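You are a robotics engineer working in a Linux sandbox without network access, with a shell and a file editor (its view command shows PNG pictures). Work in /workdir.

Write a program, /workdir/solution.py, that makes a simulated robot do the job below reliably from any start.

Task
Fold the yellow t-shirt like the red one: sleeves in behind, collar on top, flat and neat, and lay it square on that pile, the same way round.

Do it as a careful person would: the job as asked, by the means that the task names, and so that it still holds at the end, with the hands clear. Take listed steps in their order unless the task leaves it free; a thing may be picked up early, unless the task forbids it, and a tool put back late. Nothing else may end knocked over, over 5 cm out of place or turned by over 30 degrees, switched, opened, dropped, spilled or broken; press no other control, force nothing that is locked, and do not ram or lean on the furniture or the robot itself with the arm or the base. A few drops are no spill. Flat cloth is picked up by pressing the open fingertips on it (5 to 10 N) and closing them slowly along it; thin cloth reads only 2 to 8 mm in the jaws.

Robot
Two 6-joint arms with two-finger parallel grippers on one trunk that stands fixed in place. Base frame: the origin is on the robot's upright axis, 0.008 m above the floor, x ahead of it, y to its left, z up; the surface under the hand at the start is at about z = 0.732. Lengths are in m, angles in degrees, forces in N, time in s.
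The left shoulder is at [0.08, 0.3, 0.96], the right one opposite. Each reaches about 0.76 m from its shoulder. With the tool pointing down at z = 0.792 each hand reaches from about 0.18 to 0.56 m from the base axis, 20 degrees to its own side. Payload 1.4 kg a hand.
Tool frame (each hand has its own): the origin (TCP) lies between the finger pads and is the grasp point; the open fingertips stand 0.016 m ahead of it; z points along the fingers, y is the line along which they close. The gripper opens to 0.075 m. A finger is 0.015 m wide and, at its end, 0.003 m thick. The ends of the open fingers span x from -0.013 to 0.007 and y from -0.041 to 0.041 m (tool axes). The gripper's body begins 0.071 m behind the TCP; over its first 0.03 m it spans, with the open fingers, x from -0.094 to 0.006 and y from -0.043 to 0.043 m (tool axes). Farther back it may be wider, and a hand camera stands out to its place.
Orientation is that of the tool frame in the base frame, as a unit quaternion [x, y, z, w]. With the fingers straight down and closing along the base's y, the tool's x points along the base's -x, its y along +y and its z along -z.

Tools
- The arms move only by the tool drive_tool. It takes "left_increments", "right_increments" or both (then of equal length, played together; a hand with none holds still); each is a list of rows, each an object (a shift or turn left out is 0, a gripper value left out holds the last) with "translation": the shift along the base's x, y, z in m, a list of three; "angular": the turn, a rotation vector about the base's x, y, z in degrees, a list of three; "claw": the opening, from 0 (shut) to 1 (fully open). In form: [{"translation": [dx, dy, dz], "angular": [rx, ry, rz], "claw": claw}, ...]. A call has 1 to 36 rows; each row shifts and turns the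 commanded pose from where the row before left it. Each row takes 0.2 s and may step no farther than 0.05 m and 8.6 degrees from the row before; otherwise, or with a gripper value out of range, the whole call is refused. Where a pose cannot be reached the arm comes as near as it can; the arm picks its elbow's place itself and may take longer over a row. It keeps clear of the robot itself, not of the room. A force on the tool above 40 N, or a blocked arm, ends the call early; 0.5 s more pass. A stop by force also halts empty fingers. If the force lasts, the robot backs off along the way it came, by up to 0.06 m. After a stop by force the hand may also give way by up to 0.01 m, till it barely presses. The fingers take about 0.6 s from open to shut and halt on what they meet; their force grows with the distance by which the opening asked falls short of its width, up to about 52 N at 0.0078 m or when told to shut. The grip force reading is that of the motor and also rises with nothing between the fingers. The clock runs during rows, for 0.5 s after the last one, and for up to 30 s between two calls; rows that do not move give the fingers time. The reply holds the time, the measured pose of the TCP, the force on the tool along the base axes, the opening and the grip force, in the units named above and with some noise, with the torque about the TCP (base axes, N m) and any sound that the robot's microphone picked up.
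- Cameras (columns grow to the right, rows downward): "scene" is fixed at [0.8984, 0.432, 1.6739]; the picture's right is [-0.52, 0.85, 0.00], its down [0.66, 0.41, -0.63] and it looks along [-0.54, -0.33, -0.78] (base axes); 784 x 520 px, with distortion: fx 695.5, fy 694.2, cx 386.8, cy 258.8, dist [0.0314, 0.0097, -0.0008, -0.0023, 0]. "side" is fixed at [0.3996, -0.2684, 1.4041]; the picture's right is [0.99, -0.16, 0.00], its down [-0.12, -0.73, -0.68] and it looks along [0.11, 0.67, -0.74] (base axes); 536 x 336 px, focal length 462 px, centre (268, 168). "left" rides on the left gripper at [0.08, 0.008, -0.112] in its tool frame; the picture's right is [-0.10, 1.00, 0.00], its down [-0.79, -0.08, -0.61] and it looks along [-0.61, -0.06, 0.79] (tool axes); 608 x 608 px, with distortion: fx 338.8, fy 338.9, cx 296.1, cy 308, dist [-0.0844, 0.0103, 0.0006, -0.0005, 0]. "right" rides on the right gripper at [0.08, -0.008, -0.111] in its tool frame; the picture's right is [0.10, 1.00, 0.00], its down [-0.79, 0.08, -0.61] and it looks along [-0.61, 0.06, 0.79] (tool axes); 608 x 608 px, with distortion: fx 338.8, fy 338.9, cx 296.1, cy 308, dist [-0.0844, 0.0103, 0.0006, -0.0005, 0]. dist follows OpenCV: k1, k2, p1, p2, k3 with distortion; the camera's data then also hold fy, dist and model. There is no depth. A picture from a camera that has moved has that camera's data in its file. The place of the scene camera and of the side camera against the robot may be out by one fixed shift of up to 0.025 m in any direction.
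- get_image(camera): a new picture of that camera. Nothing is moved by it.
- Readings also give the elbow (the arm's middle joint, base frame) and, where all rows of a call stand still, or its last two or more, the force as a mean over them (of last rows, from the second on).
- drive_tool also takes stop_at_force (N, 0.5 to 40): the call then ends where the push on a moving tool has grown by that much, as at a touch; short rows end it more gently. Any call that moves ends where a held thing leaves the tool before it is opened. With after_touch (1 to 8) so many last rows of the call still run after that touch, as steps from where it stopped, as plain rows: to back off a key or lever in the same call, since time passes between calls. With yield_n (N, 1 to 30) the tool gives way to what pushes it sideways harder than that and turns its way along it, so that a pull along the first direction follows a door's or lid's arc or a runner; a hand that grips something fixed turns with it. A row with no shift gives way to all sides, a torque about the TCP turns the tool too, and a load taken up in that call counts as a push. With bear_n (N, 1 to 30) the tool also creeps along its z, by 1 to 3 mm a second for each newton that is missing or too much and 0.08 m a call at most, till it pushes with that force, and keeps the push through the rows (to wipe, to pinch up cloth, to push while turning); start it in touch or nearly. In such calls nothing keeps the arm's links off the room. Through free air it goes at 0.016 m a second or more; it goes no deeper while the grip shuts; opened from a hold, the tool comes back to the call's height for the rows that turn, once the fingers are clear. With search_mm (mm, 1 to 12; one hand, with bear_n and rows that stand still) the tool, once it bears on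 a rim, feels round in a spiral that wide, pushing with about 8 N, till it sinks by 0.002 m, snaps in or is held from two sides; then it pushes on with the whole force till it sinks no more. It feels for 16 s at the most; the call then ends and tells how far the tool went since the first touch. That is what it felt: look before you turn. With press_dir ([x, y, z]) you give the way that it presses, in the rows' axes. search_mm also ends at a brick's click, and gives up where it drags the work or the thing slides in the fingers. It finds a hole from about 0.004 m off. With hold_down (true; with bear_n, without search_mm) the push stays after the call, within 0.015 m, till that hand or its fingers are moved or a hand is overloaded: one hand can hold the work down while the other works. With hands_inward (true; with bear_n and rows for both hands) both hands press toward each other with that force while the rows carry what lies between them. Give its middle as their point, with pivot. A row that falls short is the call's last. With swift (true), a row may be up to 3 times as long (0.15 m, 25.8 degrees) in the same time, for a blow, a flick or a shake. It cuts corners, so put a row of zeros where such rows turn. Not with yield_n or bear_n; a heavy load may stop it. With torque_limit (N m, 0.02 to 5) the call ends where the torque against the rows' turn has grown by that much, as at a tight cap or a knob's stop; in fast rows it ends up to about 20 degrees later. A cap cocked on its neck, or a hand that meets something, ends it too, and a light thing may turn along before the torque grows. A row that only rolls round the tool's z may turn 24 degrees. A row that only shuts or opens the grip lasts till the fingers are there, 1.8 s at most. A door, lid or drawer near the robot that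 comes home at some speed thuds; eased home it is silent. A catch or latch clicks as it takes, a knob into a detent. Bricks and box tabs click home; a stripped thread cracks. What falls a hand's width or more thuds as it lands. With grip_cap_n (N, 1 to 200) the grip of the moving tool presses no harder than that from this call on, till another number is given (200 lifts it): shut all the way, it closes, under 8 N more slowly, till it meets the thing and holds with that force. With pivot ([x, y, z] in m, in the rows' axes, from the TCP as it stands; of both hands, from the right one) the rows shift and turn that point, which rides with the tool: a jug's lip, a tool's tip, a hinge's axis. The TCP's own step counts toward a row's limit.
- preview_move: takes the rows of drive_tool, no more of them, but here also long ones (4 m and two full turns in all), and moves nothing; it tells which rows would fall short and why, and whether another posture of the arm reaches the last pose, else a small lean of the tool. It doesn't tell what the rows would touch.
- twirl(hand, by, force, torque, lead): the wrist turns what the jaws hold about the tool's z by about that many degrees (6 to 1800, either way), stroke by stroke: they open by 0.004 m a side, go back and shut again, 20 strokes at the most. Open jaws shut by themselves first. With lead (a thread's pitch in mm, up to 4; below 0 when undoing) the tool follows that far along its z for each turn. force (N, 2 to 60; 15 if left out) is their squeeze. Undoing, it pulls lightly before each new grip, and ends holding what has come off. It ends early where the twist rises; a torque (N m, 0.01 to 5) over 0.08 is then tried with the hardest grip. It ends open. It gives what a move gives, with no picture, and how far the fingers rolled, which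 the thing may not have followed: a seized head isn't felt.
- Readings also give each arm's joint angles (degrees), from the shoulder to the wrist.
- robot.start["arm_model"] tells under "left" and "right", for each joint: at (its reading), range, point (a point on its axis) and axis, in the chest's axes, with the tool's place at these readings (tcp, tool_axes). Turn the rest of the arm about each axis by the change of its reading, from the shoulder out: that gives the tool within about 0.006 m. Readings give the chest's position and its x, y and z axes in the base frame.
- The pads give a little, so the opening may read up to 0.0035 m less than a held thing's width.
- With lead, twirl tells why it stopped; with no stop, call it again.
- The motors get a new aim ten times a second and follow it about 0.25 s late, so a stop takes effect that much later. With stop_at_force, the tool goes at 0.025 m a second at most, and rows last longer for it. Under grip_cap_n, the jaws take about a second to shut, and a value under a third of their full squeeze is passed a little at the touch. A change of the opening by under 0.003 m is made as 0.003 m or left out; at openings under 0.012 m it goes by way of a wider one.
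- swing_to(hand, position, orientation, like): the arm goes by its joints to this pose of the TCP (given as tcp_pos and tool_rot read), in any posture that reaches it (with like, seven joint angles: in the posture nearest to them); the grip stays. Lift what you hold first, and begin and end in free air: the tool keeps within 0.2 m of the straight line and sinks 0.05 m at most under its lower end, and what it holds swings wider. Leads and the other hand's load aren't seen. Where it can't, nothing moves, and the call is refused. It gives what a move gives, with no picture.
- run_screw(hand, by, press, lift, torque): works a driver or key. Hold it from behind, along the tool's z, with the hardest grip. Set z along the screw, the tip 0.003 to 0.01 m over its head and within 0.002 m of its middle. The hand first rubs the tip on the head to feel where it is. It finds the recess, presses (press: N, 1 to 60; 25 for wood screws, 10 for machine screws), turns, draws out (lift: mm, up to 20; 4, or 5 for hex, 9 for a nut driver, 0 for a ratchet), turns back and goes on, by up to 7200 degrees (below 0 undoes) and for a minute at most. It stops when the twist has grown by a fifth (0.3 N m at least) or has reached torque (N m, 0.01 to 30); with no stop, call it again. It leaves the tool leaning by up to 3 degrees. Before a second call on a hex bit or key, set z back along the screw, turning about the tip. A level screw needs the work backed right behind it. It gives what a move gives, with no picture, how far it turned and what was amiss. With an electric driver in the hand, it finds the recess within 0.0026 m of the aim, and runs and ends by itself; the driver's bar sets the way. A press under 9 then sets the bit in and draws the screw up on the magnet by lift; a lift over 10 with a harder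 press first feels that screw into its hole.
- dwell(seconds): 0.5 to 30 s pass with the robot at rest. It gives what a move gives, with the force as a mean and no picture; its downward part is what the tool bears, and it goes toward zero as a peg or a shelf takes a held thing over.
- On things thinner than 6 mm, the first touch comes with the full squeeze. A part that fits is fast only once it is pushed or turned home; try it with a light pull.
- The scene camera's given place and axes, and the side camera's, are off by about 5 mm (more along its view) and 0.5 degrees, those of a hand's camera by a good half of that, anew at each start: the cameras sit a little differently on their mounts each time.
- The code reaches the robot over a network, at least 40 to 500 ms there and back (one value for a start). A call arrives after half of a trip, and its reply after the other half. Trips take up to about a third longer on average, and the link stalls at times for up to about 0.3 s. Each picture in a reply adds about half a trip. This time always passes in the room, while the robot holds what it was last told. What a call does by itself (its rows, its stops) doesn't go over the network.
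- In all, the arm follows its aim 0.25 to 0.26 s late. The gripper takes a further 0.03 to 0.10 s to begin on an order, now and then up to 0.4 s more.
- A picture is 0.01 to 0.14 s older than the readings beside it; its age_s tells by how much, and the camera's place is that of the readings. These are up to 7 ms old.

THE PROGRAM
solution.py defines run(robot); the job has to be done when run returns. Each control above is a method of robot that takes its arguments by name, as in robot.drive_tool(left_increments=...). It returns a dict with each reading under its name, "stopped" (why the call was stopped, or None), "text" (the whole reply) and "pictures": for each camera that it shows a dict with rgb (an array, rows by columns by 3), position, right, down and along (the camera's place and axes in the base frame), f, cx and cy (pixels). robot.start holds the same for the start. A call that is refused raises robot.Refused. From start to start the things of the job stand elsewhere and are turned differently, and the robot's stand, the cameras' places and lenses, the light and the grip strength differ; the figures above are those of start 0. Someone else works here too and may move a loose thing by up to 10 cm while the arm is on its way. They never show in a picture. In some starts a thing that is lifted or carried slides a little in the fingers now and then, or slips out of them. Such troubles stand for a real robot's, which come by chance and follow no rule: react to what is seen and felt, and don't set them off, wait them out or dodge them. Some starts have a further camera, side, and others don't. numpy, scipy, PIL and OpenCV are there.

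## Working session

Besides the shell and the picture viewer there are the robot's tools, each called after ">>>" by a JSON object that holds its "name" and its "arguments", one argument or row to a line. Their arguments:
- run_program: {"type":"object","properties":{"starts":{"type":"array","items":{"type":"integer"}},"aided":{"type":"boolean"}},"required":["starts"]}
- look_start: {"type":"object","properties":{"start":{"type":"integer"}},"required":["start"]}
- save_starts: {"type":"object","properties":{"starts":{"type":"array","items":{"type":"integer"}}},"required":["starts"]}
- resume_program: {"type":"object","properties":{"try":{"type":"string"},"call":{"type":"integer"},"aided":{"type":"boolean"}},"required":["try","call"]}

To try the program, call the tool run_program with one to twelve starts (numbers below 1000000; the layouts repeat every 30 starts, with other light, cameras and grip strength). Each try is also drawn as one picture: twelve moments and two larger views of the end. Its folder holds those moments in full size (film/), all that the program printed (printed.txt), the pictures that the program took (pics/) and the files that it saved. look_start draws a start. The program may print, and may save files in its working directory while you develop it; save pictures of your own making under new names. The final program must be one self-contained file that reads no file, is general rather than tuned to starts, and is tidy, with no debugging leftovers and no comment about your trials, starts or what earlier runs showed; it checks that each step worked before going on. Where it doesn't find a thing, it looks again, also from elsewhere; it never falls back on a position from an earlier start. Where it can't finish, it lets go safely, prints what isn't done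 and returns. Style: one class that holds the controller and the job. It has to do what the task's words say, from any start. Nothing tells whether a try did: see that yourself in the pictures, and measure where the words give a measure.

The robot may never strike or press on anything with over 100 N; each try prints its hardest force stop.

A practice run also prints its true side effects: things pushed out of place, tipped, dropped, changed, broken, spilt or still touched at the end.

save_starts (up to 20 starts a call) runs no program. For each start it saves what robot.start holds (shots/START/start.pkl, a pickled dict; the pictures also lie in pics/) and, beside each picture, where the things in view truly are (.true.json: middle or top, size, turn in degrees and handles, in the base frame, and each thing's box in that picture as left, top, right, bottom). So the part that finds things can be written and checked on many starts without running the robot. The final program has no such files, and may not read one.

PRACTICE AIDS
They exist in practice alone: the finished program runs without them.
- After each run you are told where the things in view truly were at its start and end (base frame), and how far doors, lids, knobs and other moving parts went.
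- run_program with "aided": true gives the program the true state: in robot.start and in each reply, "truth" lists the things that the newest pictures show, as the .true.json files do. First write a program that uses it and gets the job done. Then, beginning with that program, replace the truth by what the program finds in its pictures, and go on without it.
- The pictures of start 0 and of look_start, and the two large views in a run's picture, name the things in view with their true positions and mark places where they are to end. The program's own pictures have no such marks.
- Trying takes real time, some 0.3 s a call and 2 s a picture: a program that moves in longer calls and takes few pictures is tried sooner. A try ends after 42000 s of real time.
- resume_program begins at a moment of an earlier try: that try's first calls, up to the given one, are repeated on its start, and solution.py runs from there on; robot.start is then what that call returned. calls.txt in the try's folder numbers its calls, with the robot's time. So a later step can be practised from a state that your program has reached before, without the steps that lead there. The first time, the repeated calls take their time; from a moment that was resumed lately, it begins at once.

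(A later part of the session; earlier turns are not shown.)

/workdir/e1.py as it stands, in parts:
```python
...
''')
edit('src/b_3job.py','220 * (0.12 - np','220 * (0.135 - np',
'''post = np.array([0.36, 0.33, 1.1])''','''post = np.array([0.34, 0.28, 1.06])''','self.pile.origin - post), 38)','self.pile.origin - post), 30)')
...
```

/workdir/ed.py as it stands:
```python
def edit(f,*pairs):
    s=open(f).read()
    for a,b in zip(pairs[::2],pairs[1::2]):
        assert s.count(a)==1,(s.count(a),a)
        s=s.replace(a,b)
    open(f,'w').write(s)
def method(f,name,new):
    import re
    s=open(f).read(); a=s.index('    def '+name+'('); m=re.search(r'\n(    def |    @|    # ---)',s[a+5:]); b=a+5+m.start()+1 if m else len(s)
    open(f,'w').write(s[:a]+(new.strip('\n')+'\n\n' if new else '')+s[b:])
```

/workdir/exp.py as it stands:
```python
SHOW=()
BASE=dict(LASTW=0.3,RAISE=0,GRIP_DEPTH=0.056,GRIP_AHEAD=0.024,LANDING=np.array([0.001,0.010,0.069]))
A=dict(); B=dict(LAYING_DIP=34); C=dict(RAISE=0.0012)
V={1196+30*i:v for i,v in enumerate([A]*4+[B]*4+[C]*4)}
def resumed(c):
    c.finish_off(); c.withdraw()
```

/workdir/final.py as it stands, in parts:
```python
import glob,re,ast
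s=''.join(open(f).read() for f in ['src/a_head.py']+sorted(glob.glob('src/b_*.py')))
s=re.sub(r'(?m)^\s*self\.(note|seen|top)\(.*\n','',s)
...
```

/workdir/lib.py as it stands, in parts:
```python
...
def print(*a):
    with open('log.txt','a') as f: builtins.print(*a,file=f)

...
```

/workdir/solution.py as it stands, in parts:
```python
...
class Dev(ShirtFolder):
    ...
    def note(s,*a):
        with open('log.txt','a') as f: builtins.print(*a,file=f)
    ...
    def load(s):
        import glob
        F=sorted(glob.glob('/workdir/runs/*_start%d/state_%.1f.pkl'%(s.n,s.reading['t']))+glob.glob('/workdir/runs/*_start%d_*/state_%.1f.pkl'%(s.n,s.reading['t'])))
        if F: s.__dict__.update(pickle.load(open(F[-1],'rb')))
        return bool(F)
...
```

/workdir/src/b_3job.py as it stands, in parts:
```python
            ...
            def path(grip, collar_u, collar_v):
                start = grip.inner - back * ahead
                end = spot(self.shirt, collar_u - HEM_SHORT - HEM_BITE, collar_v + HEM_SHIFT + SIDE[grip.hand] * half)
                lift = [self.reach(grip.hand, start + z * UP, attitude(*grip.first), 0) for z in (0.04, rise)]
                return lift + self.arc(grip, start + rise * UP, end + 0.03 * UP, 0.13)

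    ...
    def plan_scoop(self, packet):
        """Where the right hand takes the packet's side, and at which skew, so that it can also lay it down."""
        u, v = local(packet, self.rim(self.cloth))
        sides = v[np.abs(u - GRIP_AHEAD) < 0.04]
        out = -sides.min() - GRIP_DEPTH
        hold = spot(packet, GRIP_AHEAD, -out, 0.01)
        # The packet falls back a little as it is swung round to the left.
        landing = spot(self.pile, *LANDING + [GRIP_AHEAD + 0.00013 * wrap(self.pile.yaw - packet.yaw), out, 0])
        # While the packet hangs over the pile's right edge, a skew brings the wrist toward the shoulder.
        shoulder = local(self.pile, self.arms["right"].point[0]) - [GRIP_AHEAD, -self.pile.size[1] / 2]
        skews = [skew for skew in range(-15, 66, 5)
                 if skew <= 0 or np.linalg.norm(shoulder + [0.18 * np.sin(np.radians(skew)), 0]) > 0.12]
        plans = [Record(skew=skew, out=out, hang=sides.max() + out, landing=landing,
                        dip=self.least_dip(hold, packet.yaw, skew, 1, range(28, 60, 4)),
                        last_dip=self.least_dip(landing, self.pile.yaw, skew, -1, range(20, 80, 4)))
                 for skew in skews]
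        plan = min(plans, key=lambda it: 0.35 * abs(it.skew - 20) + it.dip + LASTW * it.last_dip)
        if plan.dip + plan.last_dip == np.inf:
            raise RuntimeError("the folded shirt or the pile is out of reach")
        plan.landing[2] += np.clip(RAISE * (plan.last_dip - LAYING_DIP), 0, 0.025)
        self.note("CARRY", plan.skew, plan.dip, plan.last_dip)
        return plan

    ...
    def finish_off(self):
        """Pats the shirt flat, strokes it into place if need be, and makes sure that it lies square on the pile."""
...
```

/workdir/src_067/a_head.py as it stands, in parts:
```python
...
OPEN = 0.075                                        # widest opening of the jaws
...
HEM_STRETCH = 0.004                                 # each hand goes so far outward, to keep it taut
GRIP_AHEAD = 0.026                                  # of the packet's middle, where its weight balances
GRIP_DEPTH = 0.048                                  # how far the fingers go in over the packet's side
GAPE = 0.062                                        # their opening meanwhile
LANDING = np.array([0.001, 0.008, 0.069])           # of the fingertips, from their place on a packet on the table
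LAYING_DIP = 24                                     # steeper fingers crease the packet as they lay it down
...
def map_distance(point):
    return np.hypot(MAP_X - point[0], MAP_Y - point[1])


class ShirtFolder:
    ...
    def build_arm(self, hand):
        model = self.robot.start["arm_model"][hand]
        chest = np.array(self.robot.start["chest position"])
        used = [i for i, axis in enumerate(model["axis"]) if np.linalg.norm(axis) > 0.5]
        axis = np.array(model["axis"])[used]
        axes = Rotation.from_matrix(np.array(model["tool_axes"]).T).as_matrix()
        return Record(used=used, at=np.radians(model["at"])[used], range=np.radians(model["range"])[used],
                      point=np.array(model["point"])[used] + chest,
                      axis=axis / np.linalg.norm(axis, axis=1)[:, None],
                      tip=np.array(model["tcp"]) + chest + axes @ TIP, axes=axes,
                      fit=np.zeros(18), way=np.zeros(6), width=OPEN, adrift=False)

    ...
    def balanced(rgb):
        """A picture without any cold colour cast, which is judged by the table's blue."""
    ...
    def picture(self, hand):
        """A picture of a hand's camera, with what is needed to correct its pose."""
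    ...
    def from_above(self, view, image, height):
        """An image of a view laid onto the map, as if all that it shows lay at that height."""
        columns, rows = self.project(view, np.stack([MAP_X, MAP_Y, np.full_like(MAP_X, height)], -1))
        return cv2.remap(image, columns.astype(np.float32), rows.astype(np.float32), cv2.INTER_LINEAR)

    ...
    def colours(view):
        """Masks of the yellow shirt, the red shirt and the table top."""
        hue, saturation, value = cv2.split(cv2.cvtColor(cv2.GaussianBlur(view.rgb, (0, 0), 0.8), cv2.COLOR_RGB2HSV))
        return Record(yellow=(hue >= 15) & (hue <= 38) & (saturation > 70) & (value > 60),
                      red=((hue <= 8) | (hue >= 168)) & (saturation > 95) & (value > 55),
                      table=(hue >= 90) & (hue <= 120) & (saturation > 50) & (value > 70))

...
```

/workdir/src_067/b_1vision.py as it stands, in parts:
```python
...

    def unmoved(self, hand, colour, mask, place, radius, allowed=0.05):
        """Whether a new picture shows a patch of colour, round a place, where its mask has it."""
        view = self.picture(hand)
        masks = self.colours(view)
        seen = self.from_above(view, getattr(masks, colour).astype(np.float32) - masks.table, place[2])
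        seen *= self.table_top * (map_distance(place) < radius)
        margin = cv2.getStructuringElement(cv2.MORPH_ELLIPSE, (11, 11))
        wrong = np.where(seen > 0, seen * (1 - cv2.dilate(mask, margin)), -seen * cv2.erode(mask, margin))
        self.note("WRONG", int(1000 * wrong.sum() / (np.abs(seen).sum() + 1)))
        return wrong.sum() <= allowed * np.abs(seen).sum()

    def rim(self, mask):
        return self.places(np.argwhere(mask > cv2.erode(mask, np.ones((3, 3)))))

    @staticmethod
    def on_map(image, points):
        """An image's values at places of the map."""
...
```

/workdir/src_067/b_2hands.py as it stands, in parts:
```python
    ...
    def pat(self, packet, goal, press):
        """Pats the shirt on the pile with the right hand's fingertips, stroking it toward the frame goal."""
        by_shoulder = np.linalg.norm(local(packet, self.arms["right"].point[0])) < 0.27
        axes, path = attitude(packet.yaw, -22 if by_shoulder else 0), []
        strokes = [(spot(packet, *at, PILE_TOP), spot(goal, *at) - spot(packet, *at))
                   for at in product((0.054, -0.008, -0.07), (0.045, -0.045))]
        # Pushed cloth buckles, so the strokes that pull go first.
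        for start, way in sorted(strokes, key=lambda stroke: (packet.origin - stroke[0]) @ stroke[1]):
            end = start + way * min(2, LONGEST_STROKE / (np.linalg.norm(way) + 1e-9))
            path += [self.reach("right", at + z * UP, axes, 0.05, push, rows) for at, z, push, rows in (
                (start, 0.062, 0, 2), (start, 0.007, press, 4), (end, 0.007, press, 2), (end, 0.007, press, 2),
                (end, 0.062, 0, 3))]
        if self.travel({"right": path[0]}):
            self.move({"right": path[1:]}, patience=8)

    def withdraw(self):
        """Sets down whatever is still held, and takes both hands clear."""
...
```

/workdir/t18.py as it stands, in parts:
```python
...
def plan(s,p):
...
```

View /workdir/pics/m.png

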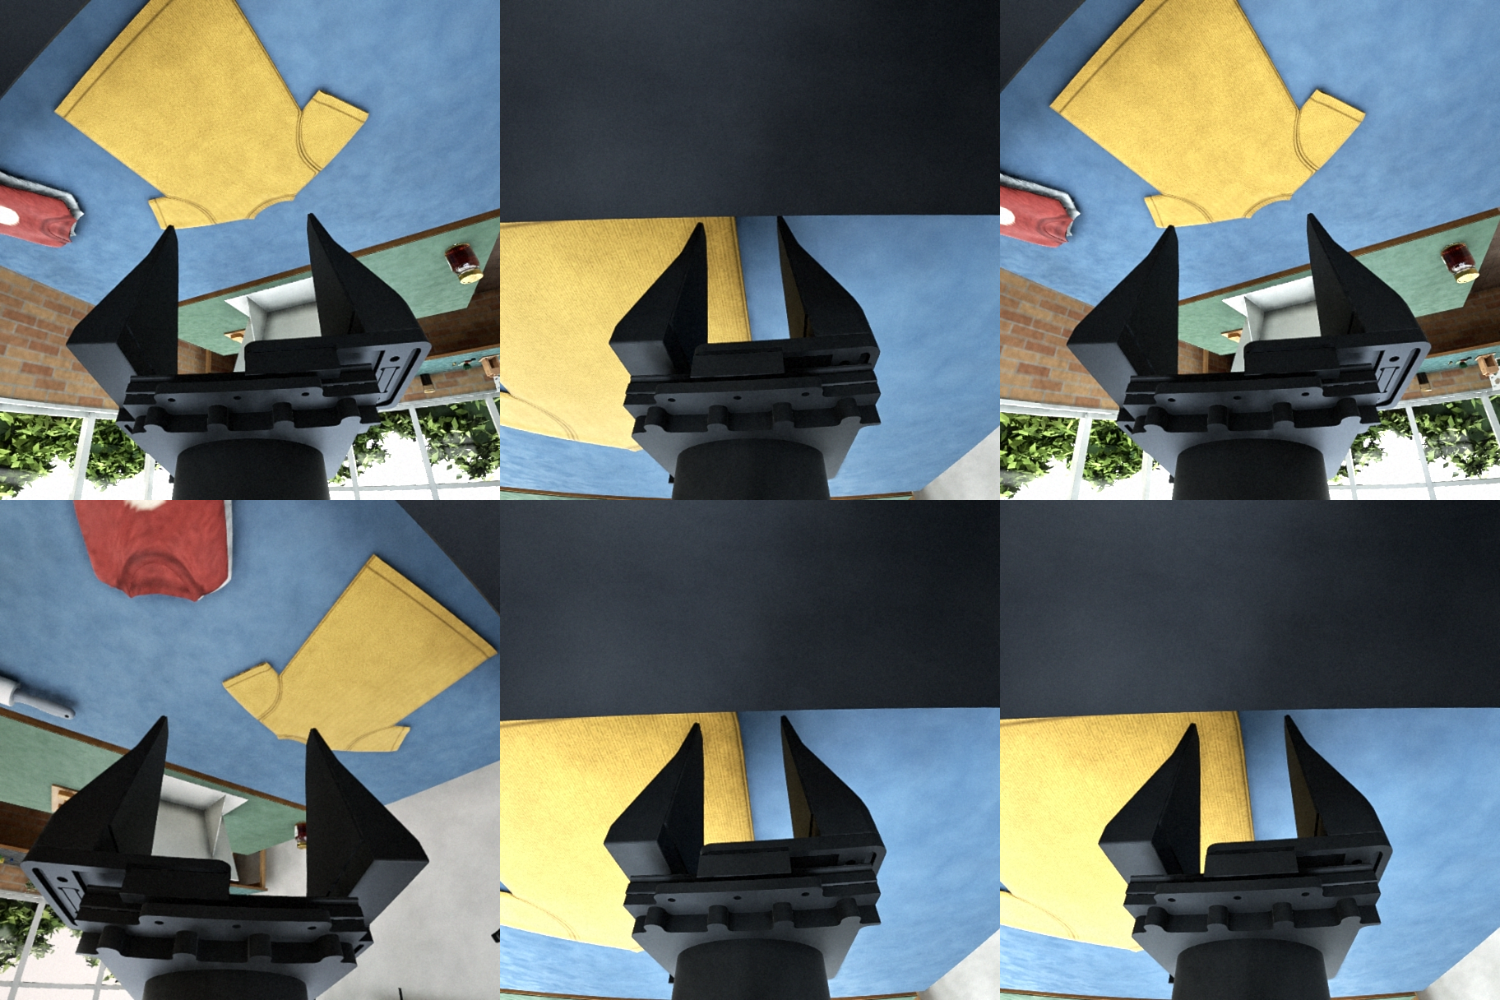

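View /workdir/pics/m2.png

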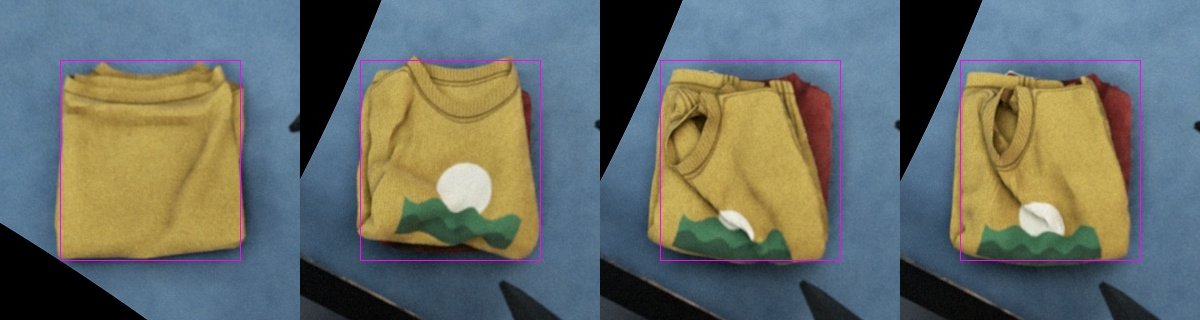

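```bash
cd /workdir && grep -E 'END|OFF|GAP|TOP end' runs/069_start1346/log.txt | cut -c1-200; python3 -c "
import cv2,numpy as np, solution as S
d='runs/069_start1436/pics/'
o=[]
for x in ['064_left','077_left','088_left','099_left']:
    rgb=S.ShirtFolder.balanced(cv2.imread(d+x+'.png')[...,::-1].copy())
    c=S.ShirtFolder.colours(S.Record(rgb=rgb))
    hsv=cv2.cvtColor(rgb,cv2.COLOR_RGB2HSV)
    print(x,np.median(hsv[150:240,20:150].reshape(-1,3),0),np.median(hsv[270:330,480:580].reshape(-1,3),0))
    im=rgb[...,::-1].copy(); im[c.table]=(255,0,0); im[c.yellow]=(0,255,255); o.append(cv2.resize(im,(380,380)))
cv2.imwrite('pics/m.png',np.hstack(o))
"; for r in 066 068 069; do grep -H OFF runs/${r}_*/log.txt | awk -F'[/:]' '{a[$2]=a[$2]" "$4} END{for(k in a) print k,a[k]}' | sort; done
```

```text
GAP 54 61
TOP end top 0.100 0.25 [[0.103, -0.362], [0.124, -0.433], [0.037, -0.396], [0.041, -0.441], [0.122, -0.392]]
END [3 2] -1 [200 183] [-98 104 -89  94]
GAP 73 45
TOP end top 0.083 0.25 [[0.102, -0.36], [0.115, -0.411], [0.033, -0.39], [0.041, -0.44], [0.088, -0.364]]
END [-6  6] -6 [181 181] [-102   90  -78  103]
GAP 53 50
OFF 22
TOP end top 0.085 0.26 [[0.099, -0.357], [0.121, -0.417], [0.029, -0.39], [0.041, -0.44], [0.087, -0.372]]
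END [-7  8] -2 [185 180] [-100   88  -80  101]
GAP 64 51
OFF 16
064_left [106.  57.  65.] [105. 112. 168.]
077_left [106.  55.  74.] [105. 111. 190.]
088_left [106.  55.  75.] [105. 111. 193.]
099_left [106.  56.  72.] [105. 111. 187.]
068_start1080  OFF 9
068_start1087  OFF 14
068_start1097  OFF 10
068_start1106  OFF 21 OFF 8
068_start1110  OFF 11
068_start1117  OFF 13
068_start1127  OFF 13
068_start1136  OFF 17
068_start1140  OFF 7
068_start1147  OFF 26 OFF 12
068_start1157  OFF 21 OFF 14
068_start1166  OFF 8
069_start1196  OFF 9
069_start1226  OFF 20 OFF 12
069_start1256  OFF 3
069_start1286  OFF 12
069_start1316  OFF 14
069_start1346  OFF 22 OFF 16
069_start1376  OFF 14
069_start1406  OFF 20 OFF 2
069_start1466  OFF 10
069_start1496  OFF 15
069_start1526  OFF 11
```

View /workdir/pics/m.png

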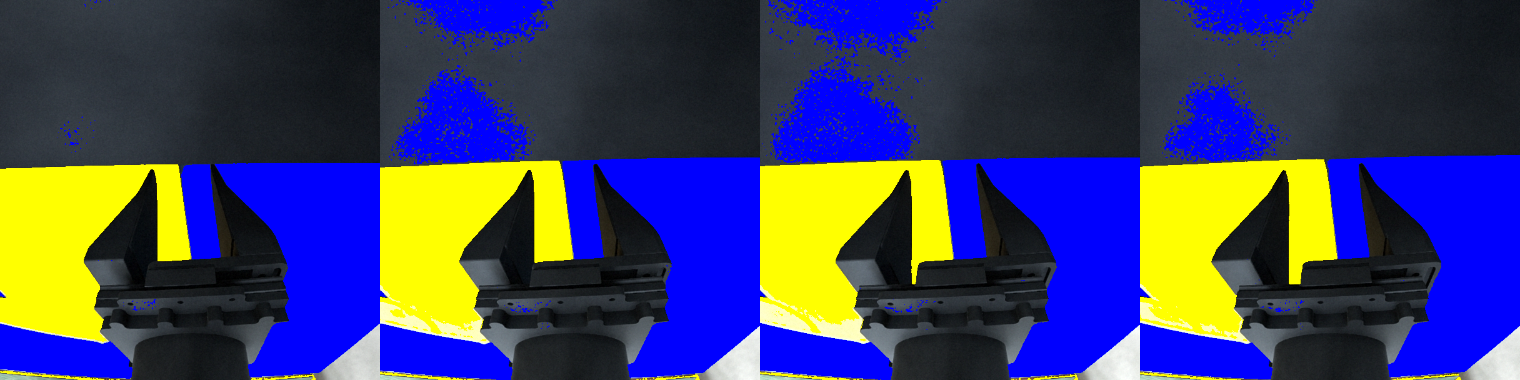

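```bash
cd /workdir && cat > neck.py <<'E'
import glob,sys,re,numpy as np,ast
for r in sys.argv[1:]:
  for f in sorted(glob.glob(f'runs/{r}_*/log.txt')):
    L=[l for l in open(f) if l.startswith('TOP end')]
    if len(L)<2: continue
    top=[float(l.split()[3]) for l in L]; n=[np.array(ast.literal_eval(l[l.index('[['):]))[-1] for l in L]
    print(f.split('/')[1],top,[int(1000*np.linalg.norm(b-a)) for a,b in zip(n,n[1:])])
E
python3 neck.py 05? 06?; grep -A3 '^pat' runs/069_start1346/log.txt | head; cat ev.py
```

```text
062_start116 [0.093, 0.078, 0.077, 0.077] [3, 12, 11]
063_start88 [0.095, 0.073, 0.07] [3, 13]
064_start1000 [0.089, 0.072, 0.077, 0.075] [2, 43, 11]
064_start1001 [0.075, 0.069, 0.072, 0.07] [3, 16, 1]
064_start1002 [0.084, 0.075, 0.079] [2, 35]
064_start1003 [0.083, 0.072, 0.079] [2, 18]
064_start1004 [0.087, 0.073, 0.073] [3, 18]
064_start1005 [0.081, 0.073, 0.075] [1, 1]
064_start1006 [0.089, 0.074, 0.074, 0.072] [1, 12, 13]
064_start1007 [0.075, 0.067, 0.068, 0.066, 0.065] [3, 22, 15, 4]
064_start1008 [0.08, 0.07, 0.073, 0.072] [4, 20, 24]
064_start1009 [0.081, 0.069, 0.074, 0.076, 0.075] [3, 17, 9, 9]
064_start1010 [0.079, 0.074, 0.081, 0.076] [1, 10, 12]
064_start1011 [0.082, 0.071, 0.07, 0.073, 0.073] [4, 7, 4, 1]
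065_start1012 [0.079, 0.072, 0.068, 0.066] [2, 6, 8]
065_start1013 [0.081, 0.07, 0.067, 0.066, 0.066] [1, 1, 0, 1]
065_start1014 [0.083, 0.074, 0.071] [2, 8]
065_start1015 [0.089, 0.072] [1]
065_start1016 [0.107, 0.083] [2]
065_start1017 [0.082, 0.071, 0.07] [1, 4]
065_start1018 [0.093, 0.078, 0.077] [2, 8]
065_start1019 [0.092, 0.069] [2]
065_start1020 [0.091, 0.078, 0.075, 0.074, 0.074] [2, 8, 3, 1]
065_start1021 [0.077, 0.069, 0.067] [7, 13]
065_start1022 [0.086, 0.071, 0.066] [3, 15]
065_start1023 [0.082, 0.068, 0.067, 0.066, 0.066] [1, 2, 2, 2]
068_start1080 [0.097, 0.072] [6]
068_start1087 [0.083, 0.074] [3]
068_start1097 [0.094, 0.073] [2]
068_start1106 [0.108, 0.084, 0.078] [2, 7]
068_start1110 [0.087, 0.072] [1]
068_start1117 [0.086, 0.071] [1]
068_start1127 [0.09, 0.07] [0]
068_start1136 [0.082, 0.072] [1]
068_start1140 [0.077, 0.071] [2]
068_start1147 [0.078, 0.067, 0.068] [4, 5]
068_start1157 [0.09, 0.071, 0.068] [1, 18]
068_start1166 [0.083, 0.073] [7]
069_start1196 [0.09, 0.07] [3]
069_start1226 [0.089, 0.071, 0.071] [5, 7]
069_start1256 [0.093, 0.074] [2]
069_start1286 [0.086, 0.071] [3]
069_start1316 [0.084, 0.072] [4]
069_start1346 [0.1, 0.083, 0.085] [44, 8]
069_start1376 [0.088, 0.074] [2]
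069_start1406 [0.1, 0.084, 0.082] [5, 7]
069_start1466 [0.087, 0.076] [5]
069_start1496 [0.086, 0.076] [2]
069_start1526 [0.081, 0.072] [4]
pat t=251.9 real=1098 
    r [ 0.2717 -0.3876  0.1014] err [ 0.1 -0.6 -1.6] [-0.3 -0.3  0.2] F [-2.8, -0.1, -1.5] w 0.0499 0.1 q [ -9  21 116  60 100 -26]
travel t=256.4 real=1103 
    r [ 0.3109 -0.369   0.2401] err [ 1.1 -0.1 -2.6] [-0.2  0.2 -0.2] F [-0.3, 0.0, -1.9] w 0.0749 0.0 q [-34   5  99  82  76  67]
--
pat t=280.6 real=1253 
    r [ 0.2309 -0.3206  0.1011] err [-0.1 -1.2 -1.9] [-0.1 -0.2  0. ] F [-0.5, 0.1, -1.3] w 0.0499 0.1 q [  2  14 126  60  95 -10]
travel t=282.3 real=1254 
    r [ 0.3393 -0.2553  0.1019] err [ 0.6 -1.6 -1.1] [ 0.  -0.8 -0.4] F [-2.4, -1.3, 0.0] w 0.0499 0.1 q [13 35 93 70 93 -5]
pat t=300.8 real=1375 
# measures the end of tries from the program's own pictures
import sys,glob,re,json,cv2,numpy as np
from solution import *
ims=[]
for d in sorted(glob.glob(f'runs/{sys.argv[1]}_*'),key=lambda d:int(re.findall(r'start(\d+)',d)[0])):
    if "can't" in open(d+'/printed.txt').read(): print(d,open(d+'/printed.txt').read()); continue
    c=ShirtFolder.__new__(ShirtFolder); c.table=0.74; c.table_top=np.ones(MAP_X.shape,np.uint8)
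    c.camera_pose=lambda v:(v.place,v.axes)
    def view(f):
        j=json.load(open(f[:-3]+'json')); return Record(shot=j,rgb=cv2.imread(f)[...,::-1].copy(),place=np.array(j['position']),axes=Rotation.from_matrix(np.array([j['right'],j['down'],j['along']]).T).as_matrix())
    V=[view(f) for f in sorted(glob.glob(d+'/pics/*right.png'))[-7:]]
    end=V[-1]; red=max(V,key=lambda v:c.colours(v).red.sum()*(np.linalg.norm(v.place-end.place)<0.12))
    for _ in range(3):
        mid=end.place+0.37*(turn(np.radians(23.5)*end.axes[:,0])@end.axes[:,2]); c.table_top=(map_distance(mid)<0.2).astype(np.uint8)
        P=c.measure_pile([red]); c.table+=(red.place[2]-c.table-PILE_RIM)*(1-0.357/P.size.sum())
    P=c.measure_pile([red]); m=c.patch([end],'yellow',0.056); k=c.box(c.rim(m),P.yaw); u,v=local(P,c.rim(m)); mm=lambda a:(1000*np.array(a)).round().astype(int)
    e=np.array([-u.min()-.0995,u.max()-.0995,-v.min()-.09,v.max()-.09]); n=re.findall(r'start(\d+)',d)[0]
    print(n,'off',mm(local(P,k.origin)),'yaw %.0f'%(k.yaw-P.yaw),'size',mm(k.size),'edges',mm(e),'worst size/edge',mm([np.abs(k.size-[.199,.18]).max(),np.abs(e).max()]),open(d+'/printed.txt').read().strip())
    U,W=np.meshgrid(np.arange(.15,-.15,-.0008),np.arange(.14,-.14,-.0008),indexing='ij');Q=P.origin+U[...,None]*P.axes[0]+W[...,None]*P.axes[1];Q[...,2]=c.table+.056
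    o=cv2.remap(end.rgb,*[a.astype('f') for a in c.project(end,Q)],cv2.INTER_CUBIC); cv2.rectangle(o,(62,63),(288,312),(255,0,255),1); cv2.putText(o,n,(4,18),0,0.6,(255,255,255),2); ims.append(o[...,::-1])
ims+=[0*ims[0]]*(-len(ims)%4)
cv2.imwrite('pics/m.png',np.vstack([np.hstack(ims[i:i+4]) for i in range(0,len(ims),4)]))
```

```bash
cd /workdir && python3 - <<'E'
from ed import *
edit('src/a_head.py','GRIP_AHEAD = 0.026','GRIP_AHEAD = 0.024','GRIP_DEPTH = 0.048','GRIP_DEPTH = 0.056','[0.001, 0.008, 0.069]','[0.001, 0.010, 0.069]',
 'width=OPEN, adrift=False)','width=OPEN, adrift=False, alarms=0)')
edit('src/b_3job.py','LASTW * it','0.3 * it','        plan.landing[2] += np.clip(RAISE * (plan.last_dip - LAYING_DIP), 0, 0.025)\n','')
edit('src/b_2hands.py','(start, 0.062, 0, 2), (start, 0.007, press, 4), (end, 0.007, press, 2), (end, 0.007, press, 2),\n                (end, 0.062, 0, 3))]',
 '(start, 0.085, 0, 2), (start, 0.062, 0, 1), (start, 0.007, press, 4), (end, 0.007, press, 2),\n                (end, 0.007, press, 2), (end, 0.085, 0, 4))]')
method('src/b_1vision.py','unmoved','''
    def unmoved(self, hand, colour, mask, place, radius, allowed=0.05):
        """Whether a new picture shows a patch of colour, round a place, where its mask has it."""
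        arm, view = self.arms[hand], self.picture(hand)
        masks = self.colours(view)
        bare = masks.table & (np.ptp(view.rgb, axis=2) > 25)     # the trunk is bluish too, but duller
        seen = self.from_above(view, getattr(masks, colour).astype(np.float32) - bare, place[2])
        seen *= self.table_top * (map_distance(place) < radius)
        margin = cv2.getStructuringElement(cv2.MORPH_ELLIPSE, (11, 11))
        wrong = np.where(seen > 0, seen * (1 - cv2.dilate(mask, margin)), -seen * cv2.erode(mask, margin))
        self.note("WRONG", int(1000 * wrong.sum() / (np.abs(seen).sum() + 1)))
        # Each alarm brings a fresh mask, so a further one needs stronger evidence.
        moved = wrong.sum() > (1 + arm.alarms) * allowed * np.abs(seen).sum()
        arm.alarms = arm.alarms + 1 if moved else 0
        return not moved
''')
open('exp.py','w').write('SHOW=()\nBASE={}\nV={}\ndef resumed(c):\n    c.finish_off(); c.withdraw()\n')
E
python3 final.py; cp solution.py final_070.py; rm -rf src_070; cp -r src src_070
python3 - <<'E'
import sys; sys.path.insert(0,'/workdir')
import cv2,numpy as np,glob,json,random, solution as S
d='/workdir/runs/069_start1436/pics/'
for x in ['077_left','088_left','099_left']:
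    rgb=S.ShirtFolder.balanced(cv2.imread(d+x+'.png')[...,::-1].copy()); c=S.ShirtFolder.colours(S.Record(rgb=rgb)); b=c.table&(np.ptp(rgb,axis=2)>25)
    print(x,c.table[:240].sum(),b[:240].sum(),c.table[270:].sum(),b[270:].sum())
# share of the table that survives in close pictures of other tries
R=[]
for d in glob.glob('/workdir/runs/06[0-9]_*'):
    for f in sorted(glob.glob(d+'/pics/*t.json')):
        j=json.load(open(f))
        if j['position'][2]<0.93:
            rgb=S.ShirtFolder.balanced(cv2.imread(f[:-4]+'png')[...,::-1].copy()); c=S.ShirtFolder.colours(S.Record(rgb=rgb)); b=c.table&(np.ptp(rgb,axis=2)>25)
            t=c.table[150:330,150:450].sum()
            if t>3000: R.append((b[150:330,150:450].sum()/t,f))
R.sort(); print(len(R),np.percentile([r[0] for r in R],[0,1,5,25,50])); print(R[:6])
E
```

```text
unused field yellow
undefined set()
1138 lines
077_left 24494 0 75683 75319
088_left 32164 0 74727 74361
099_left 18509 0 73251 72890
477 [0.55792223 0.9655488  0.99259149 0.9979929  0.99885194]
[(np.float64(0.5579222286709228), '/workdir/runs/069_start1436/pics/088_left.json'), (np.float64(0.6148894129644974), '/workdir/runs/069_start1436/pics/077_left.json'), (np.float64(0.7306029400204387), '/workdir/runs/069_start1436/pics/099_left.json'), (np.float64(0.9542068628648187), '/workdir/runs/065_start1022/pics/129_left.json'), (np.float64(0.9614624505928854), '/workdir/runs/069_start1226/pics/106_right.json'), (np.float64(0.9668392227473929), '/workdir/runs/069_start1226/pics/144_right.json')]
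```

>>> {"name": "run_program", "arguments": {
  "starts": [3010,3011,3012,3013,3014,3015,3016,3017,3018,3019,3020,3021]
}}

```text
start 3010: the program ran to its end; ended at 237 s after 134 calls; force stops 0; side effects: none; picture: runs/070_start3010/film.png
truly, at the start (base frame, m): yellow t-shirt middle [0.483, -0.016, 0.747], its own corners (two of the hem, then the upper outer ends) [[0.273, -0.16, 0.746], [0.284, 0.141, 0.747], [0.592, 0.211, 0.747], [0.577, -0.249, 0.747]], the middle of its top edge [0.663, -0.022, 0.746], 100% lying open; folded red t-shirt middle [0.503, -0.448, 0.775], turned -56.0 degrees; folded white t-shirt middle [0.503, -0.446, 0.754], turned -59.0 degrees
truly, at the end (base frame, m): yellow t-shirt middle [0.501, -0.447, 0.798], its own corners (two of the hem, then the upper outer ends) [[0.548, -0.376, 0.794], [0.6, -0.434, 0.803], [0.514, -0.418, 0.795], [0.531, -0.464, 0.804]], the middle of its top edge [0.585, -0.395, 0.791], 28% lying open; folded red t-shirt middle [0.503, -0.448, 0.775], turned -56.0 degrees; folded white t-shirt middle [0.503, -0.446, 0.754], turned -59.0 degrees

start 3011: the program ran to its end; ended at 279 s after 134 calls; force stops 0; side effects: none; picture: runs/070_start3011/film.png
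truly, at the start (base frame, m): yellow t-shirt middle [0.494, -0.082, 0.742], its own corners (two of the hem, then the upper outer ends) [[0.286, -0.227, 0.742], [0.293, 0.074, 0.742], [0.601, 0.146, 0.743], [0.59, -0.314, 0.743]], the middle of its top edge [0.675, -0.086, 0.742], 100% lying open; folded red t-shirt middle [0.366, -0.484, 0.77], turned -60.0 degrees; folded white t-shirt middle [0.366, -0.478, 0.75], turned -63.0 degrees
truly, at the end (base frame, m): yellow t-shirt middle [0.356, -0.488, 0.792], its own corners (two of the hem, then the upper outer ends) [[0.423, -0.421, 0.79], [0.453, -0.49, 0.789], [0.365, -0.456, 0.792], [0.387, -0.515, 0.798]], the middle of its top edge [0.446, -0.444, 0.784], 28% lying open; folded red t-shirt middle [0.365, -0.484, 0.77], turned -60.0 degrees; folded white t-shirt middle [0.366, -0.478, 0.75], turned -63.0 degrees

start 3012: the program ran to its end; ended at 245 s after 143 calls; force stops 0; side effects: none; picture: runs/070_start3012/film.png
truly, at the start (base frame, m): yellow t-shirt middle [0.398, 0.018, 0.747], its own corners (two of the hem, then the upper outer ends) [[0.203, -0.145, 0.746], [0.184, 0.156, 0.747], [0.485, 0.254, 0.747], [0.513, -0.205, 0.747]], the middle of its top edge [0.578, 0.029, 0.746], 100% lying open; folded red t-shirt middle [0.271, -0.335, 0.775], turned -95.0 degrees; folded white t-shirt middle [0.276, -0.33, 0.754], turned -97.0 degrees
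truly, at the end (base frame, m): yellow t-shirt middle [0.264, -0.334, 0.796], its own corners (two of the hem, then the upper outer ends) [[0.362, -0.309, 0.794], [0.342, -0.385, 0.795], [0.285, -0.304, 0.796], [0.281, -0.373, 0.793]], the middle of its top edge [0.362, -0.344, 0.79], 28% lying open; folded red t-shirt middle [0.27, -0.335, 0.775], turned -95.0 degrees; folded white t-shirt middle [0.276, -0.33, 0.754], turned -97.0 degrees

start 3013: the program ran to its end; ended at 255 s after 143 calls; force stops 0; side effects: none; picture: runs/070_start3013/film.png
truly, at the start (base frame, m): yellow t-shirt middle [0.408, 0.089, 0.75], its own corners (two of the hem, then the upper outer ends) [[0.206, -0.065, 0.75], [0.2, 0.236, 0.75], [0.505, 0.321, 0.751], [0.514, -0.139, 0.751]], the middle of its top edge [0.588, 0.093, 0.749], 100% lying open; folded red t-shirt middle [0.493, -0.323, 0.778], turned -116.0 degrees; folded white t-shirt middle [0.494, -0.319, 0.758], turned -119.0 degrees
truly, at the end (base frame, m): yellow t-shirt middle [0.478, -0.328, 0.801], its own corners (two of the hem, then the upper outer ends) [[0.563, -0.351, 0.796], [0.525, -0.398, 0.797], [0.519, -0.304, 0.807], [0.473, -0.375, 0.811]], the middle of its top edge [0.565, -0.385, 0.79], 27% lying open; folded red t-shirt middle [0.493, -0.323, 0.778], turned -116.0 degrees; folded white t-shirt middle [0.494, -0.319, 0.758], turned -119.0 degrees

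start 3014: the program ran to its end; ended at 270 s after 145 calls; force stops 0; side effects: none; picture: runs/070_start3014/film.png
truly, at the start (base frame, m): yellow t-shirt middle [0.476, 0.041, 0.739], its own corners (two of the hem, then the upper outer ends) [[0.286, -0.129, 0.739], [0.257, 0.171, 0.739], [0.554, 0.28, 0.74], [0.599, -0.178, 0.74]], the middle of its top edge [0.655, 0.058, 0.739], 100% lying open; folded red t-shirt middle [0.457, -0.337, 0.767], turned -71.0 degrees; folded white t-shirt middle [0.46, -0.327, 0.747], turned -73.0 degrees
truly, at the end (base frame, m): yellow t-shirt middle [0.45, -0.338, 0.789], its own corners (two of the hem, then the upper outer ends) [[0.526, -0.28, 0.783], [0.495, -0.328, 0.779], [0.453, -0.291, 0.791], [0.485, -0.361, 0.791]], the middle of its top edge [0.551, -0.312, 0.779], 29% lying open; folded red t-shirt middle [0.457, -0.337, 0.767], turned -71.0 degrees; folded white t-shirt middle [0.46, -0.327, 0.747], turned -73.0 degrees

start 3015: the program ran to its end; ended at 274 s after 134 calls; force stops 0; side effects: none; picture: runs/070_start3015/film.png
truly, at the start (base frame, m): yellow t-shirt middle [0.512, 0.019, 0.743], its own corners (two of the hem, then the upper outer ends) [[0.324, -0.152, 0.743], [0.293, 0.147, 0.744], [0.589, 0.258, 0.744], [0.637, -0.2, 0.744]], the middle of its top edge [0.692, 0.037, 0.743], 100% lying open; folded red t-shirt middle [0.354, -0.411, 0.772], turned -115.0 degrees; folded white t-shirt middle [0.358, -0.409, 0.751], turned -118.0 degrees
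truly, at the end (base frame, m): yellow t-shirt middle [0.344, -0.409, 0.793], its own corners (two of the hem, then the upper outer ends) [[0.437, -0.418, 0.79], [0.396, -0.504, 0.783], [0.381, -0.382, 0.794], [0.349, -0.452, 0.791]], the middle of its top edge [0.432, -0.457, 0.784], 29% lying open; folded red t-shirt middle [0.354, -0.411, 0.772], turned -115.0 degrees; folded white t-shirt middle [0.358, -0.409, 0.751], turned -118.0 degrees

start 3016: the program ran to its end; ended at 239 s after 134 calls; force stops 0; side effects: none; picture: runs/070_start3016/film.png
truly, at the start (base frame, m): yellow t-shirt middle [0.454, -0.002, 0.745], its own corners (two of the hem, then the upper outer ends) [[0.24, -0.14, 0.744], [0.259, 0.161, 0.745], [0.569, 0.222, 0.746], [0.541, -0.238, 0.746]], the middle of its top edge [0.634, -0.013, 0.744], 100% lying open
truly, at the end (base frame, m): yellow t-shirt middle [0.467, -0.496, 0.793], its own corners (two of the hem, then the upper outer ends) [[0.518, -0.424, 0.791], [0.587, -0.546, 0.744], [0.466, -0.463, 0.795], [0.501, -0.505, 0.788]], the middle of its top edge [0.545, -0.431, 0.782], 31% lying open; folded red t-shirt middle [0.462, -0.488, 0.773], turned -56.0 degrees; folded white t-shirt middle [0.461, -0.486, 0.752], turned -58.0 degrees

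start 3017: the program ran to its end; ended at 238 s after 134 calls; force stops 0; side effects: none; picture: runs/070_start3017/film.png
truly, at the start (base frame, m): yellow t-shirt middle [0.461, 0.063, 0.74], its own corners (two of the hem, then the upper outer ends) [[0.235, -0.052, 0.74], [0.284, 0.245, 0.741], [0.599, 0.274, 0.741], [0.523, -0.181, 0.741]], the middle of its top edge [0.639, 0.034, 0.74], 100% lying open; folded red t-shirt middle [0.42, -0.315, 0.769], turned -75.0 degrees; folded white t-shirt middle [0.423, -0.305, 0.748], turned -78.0 degrees
truly, at the end (base frame, m): yellow t-shirt middle [0.415, -0.323, 0.79], its own corners (two of the hem, then the upper outer ends) [[0.492, -0.273, 0.784], [0.512, -0.354, 0.78], [0.42, -0.277, 0.792], [0.448, -0.356, 0.791]], the middle of its top edge [0.513, -0.294, 0.78], 29% lying open; folded red t-shirt middle [0.419, -0.315, 0.769], turned -75.0 degrees; folded white t-shirt middle [0.423, -0.305, 0.748], turned -78.0 degrees

start 3018: the program ran to its end; ended at 257 s after 143 calls; force stops 0; side effects: none; picture: runs/070_start3018/film.png
truly, at the start (base frame, m): yellow t-shirt middle [0.387, 0.123, 0.75], its own corners (two of the hem, then the upper outer ends) [[0.197, -0.046, 0.75], [0.169, 0.254, 0.75], [0.466, 0.362, 0.751], [0.509, -0.097, 0.751]], the middle of its top edge [0.566, 0.14, 0.75], 100% lying open; folded red t-shirt middle [0.268, -0.369, 0.778], turned -87.0 degrees; folded white t-shirt middle [0.274, -0.364, 0.758], turned -90.0 degrees
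truly, at the end (base frame, m): yellow t-shirt middle [0.261, -0.361, 0.8], its own corners (two of the hem, then the upper outer ends) [[0.352, -0.324, 0.792], [0.327, -0.38, 0.79], [0.274, -0.325, 0.801], [0.287, -0.403, 0.805]], the middle of its top edge [0.361, -0.358, 0.79], 29% lying open; folded red t-shirt middle [0.268, -0.369, 0.778], turned -87.0 degrees; folded white t-shirt middle [0.274, -0.364, 0.758], turned -90.0 degrees

start 3019: the program ran to its end; ended at 248 s after 134 calls; force stops 0; side effects: none; picture: runs/070_start3019/film.png
truly, at the start (base frame, m): yellow t-shirt middle [0.468, -0.022, 0.747], its own corners (two of the hem, then the upper outer ends) [[0.253, -0.158, 0.747], [0.274, 0.142, 0.748], [0.585, 0.2, 0.748], [0.553, -0.259, 0.748]], the middle of its top edge [0.648, -0.035, 0.747], 100% lying open; folded red t-shirt middle [0.41, -0.453, 0.776], turned -74.0 degrees; folded white t-shirt middle [0.414, -0.443, 0.755], turned -77.0 degrees
truly, at the end (base frame, m): yellow t-shirt middle [0.406, -0.459, 0.797], its own corners (two of the hem, then the upper outer ends) [[0.478, -0.402, 0.793], [0.495, -0.472, 0.787], [0.421, -0.42, 0.799], [0.439, -0.489, 0.802]], the middle of its top edge [0.501, -0.422, 0.787], 29% lying open; folded red t-shirt middle [0.41, -0.453, 0.776], turned -74.0 degrees; folded white t-shirt middle [0.414, -0.443, 0.755], turned -77.0 degrees

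start 3020: the program ran to its end; ended at 281 s after 134 calls; force stops 0; side effects: none; picture: runs/070_start3020/film.png
truly, at the start (base frame, m): yellow t-shirt middle [0.456, -0.012, 0.735], its own corners (two of the hem, then the upper outer ends) [[0.242, -0.15, 0.734], [0.26, 0.15, 0.735], [0.57, 0.212, 0.735], [0.543, -0.248, 0.735]], the middle of its top edge [0.636, -0.023, 0.734], 100% lying open; folded red t-shirt middle [0.339, -0.415, 0.763], turned -120.0 degrees; folded white t-shirt middle [0.342, -0.413, 0.742], turned -123.0 degrees
truly, at the end (base frame, m): yellow t-shirt middle [0.325, -0.413, 0.786], its own corners (two of the hem, then the upper outer ends) [[0.403, -0.435, 0.775], [0.369, -0.49, 0.786], [0.35, -0.411, 0.789], [0.334, -0.45, 0.79]], the middle of its top edge [0.407, -0.47, 0.775], 28% lying open; folded red t-shirt middle [0.339, -0.415, 0.763], turned -120.0 degrees; folded white t-shirt middle [0.342, -0.413, 0.742], turned -123.0 degrees

start 3021: the program ran to its end; ended at 272 s after 134 calls; force stops 0; side effects: none; picture: runs/070_start3021/film.png
truly, at the start (base frame, m): yellow t-shirt middle [0.529, 0.081, 0.739], its own corners (two of the hem, then the upper outer ends) [[0.367, -0.114, 0.739], [0.294, 0.178, 0.74], [0.571, 0.329, 0.74], [0.683, -0.117, 0.74]], the middle of its top edge [0.704, 0.125, 0.739], 100% lying open; folded red t-shirt middle [0.444, -0.383, 0.768], turned -69.0 degrees; folded white t-shirt middle [0.447, -0.372, 0.747], turned -72.0 degrees
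truly, at the end (base frame, m): yellow t-shirt middle [0.437, -0.384, 0.789], its own corners (two of the hem, then the upper outer ends) [[0.512, -0.331, 0.784], [0.477, -0.376, 0.779], [0.442, -0.342, 0.791], [0.478, -0.419, 0.794]], the middle of its top edge [0.529, -0.343, 0.779], 28% lying open; folded red t-shirt middle [0.444, -0.383, 0.768], turned -69.0 degrees; folded white t-shirt middle [0.447, -0.372, 0.747], turned -72.0 degrees
```

```bash
cd /workdir && python3 ev.py 070
```

```text
3010 off [8 6] yaw -3 size [205 179] edges [-6  9 -3  5] worst size/edge [6 9] 
3011 off [13  6] yaw -1 size [195 177] edges [-14  12  -8   5] worst size/edge [ 4 14] 
3012 off [ 9 -5] yaw 0 size [196 189] edges [-10   7   9   0] worst size/edge [ 9 10] 
3013 off [ 1 -9] yaw -4 size [199 174] edges [ 4 -2  4 -7] worst size/edge [6 7] 
3014 off [4 1] yaw -2 size [196 183] edges [-3  4 -1  3] worst size/edge [3 4] 
3015 off [ 0 -2] yaw 1 size [196 186] edges [-1 -2  6  1] worst size/edge [6 6] 
3016 off [  9 -12] yaw 2 size [200 195] edges [-6 10 18 -3] worst size/edge [15 18] 
3017 off [  5 -10] yaw 0 size [196 190] edges [-7  4 15 -5] worst size/edge [10 15] 
3018 off [7 8] yaw 0 size [192 184] edges [-11   4  -6  10] worst size/edge [ 7 11] 
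3019 off [ 3 -4] yaw 4 size [195 185] edges [-3  3  8 -1] worst size/edge [5 8] 
3020 off [-4 -7] yaw -2 size [198 183] edges [ 4 -6  7 -4] worst size/edge [3 7] 
3021 off [-2  2] yaw 4 size [200 176] edges [-2  2  0  1] worst size/edge [4 2] 
```

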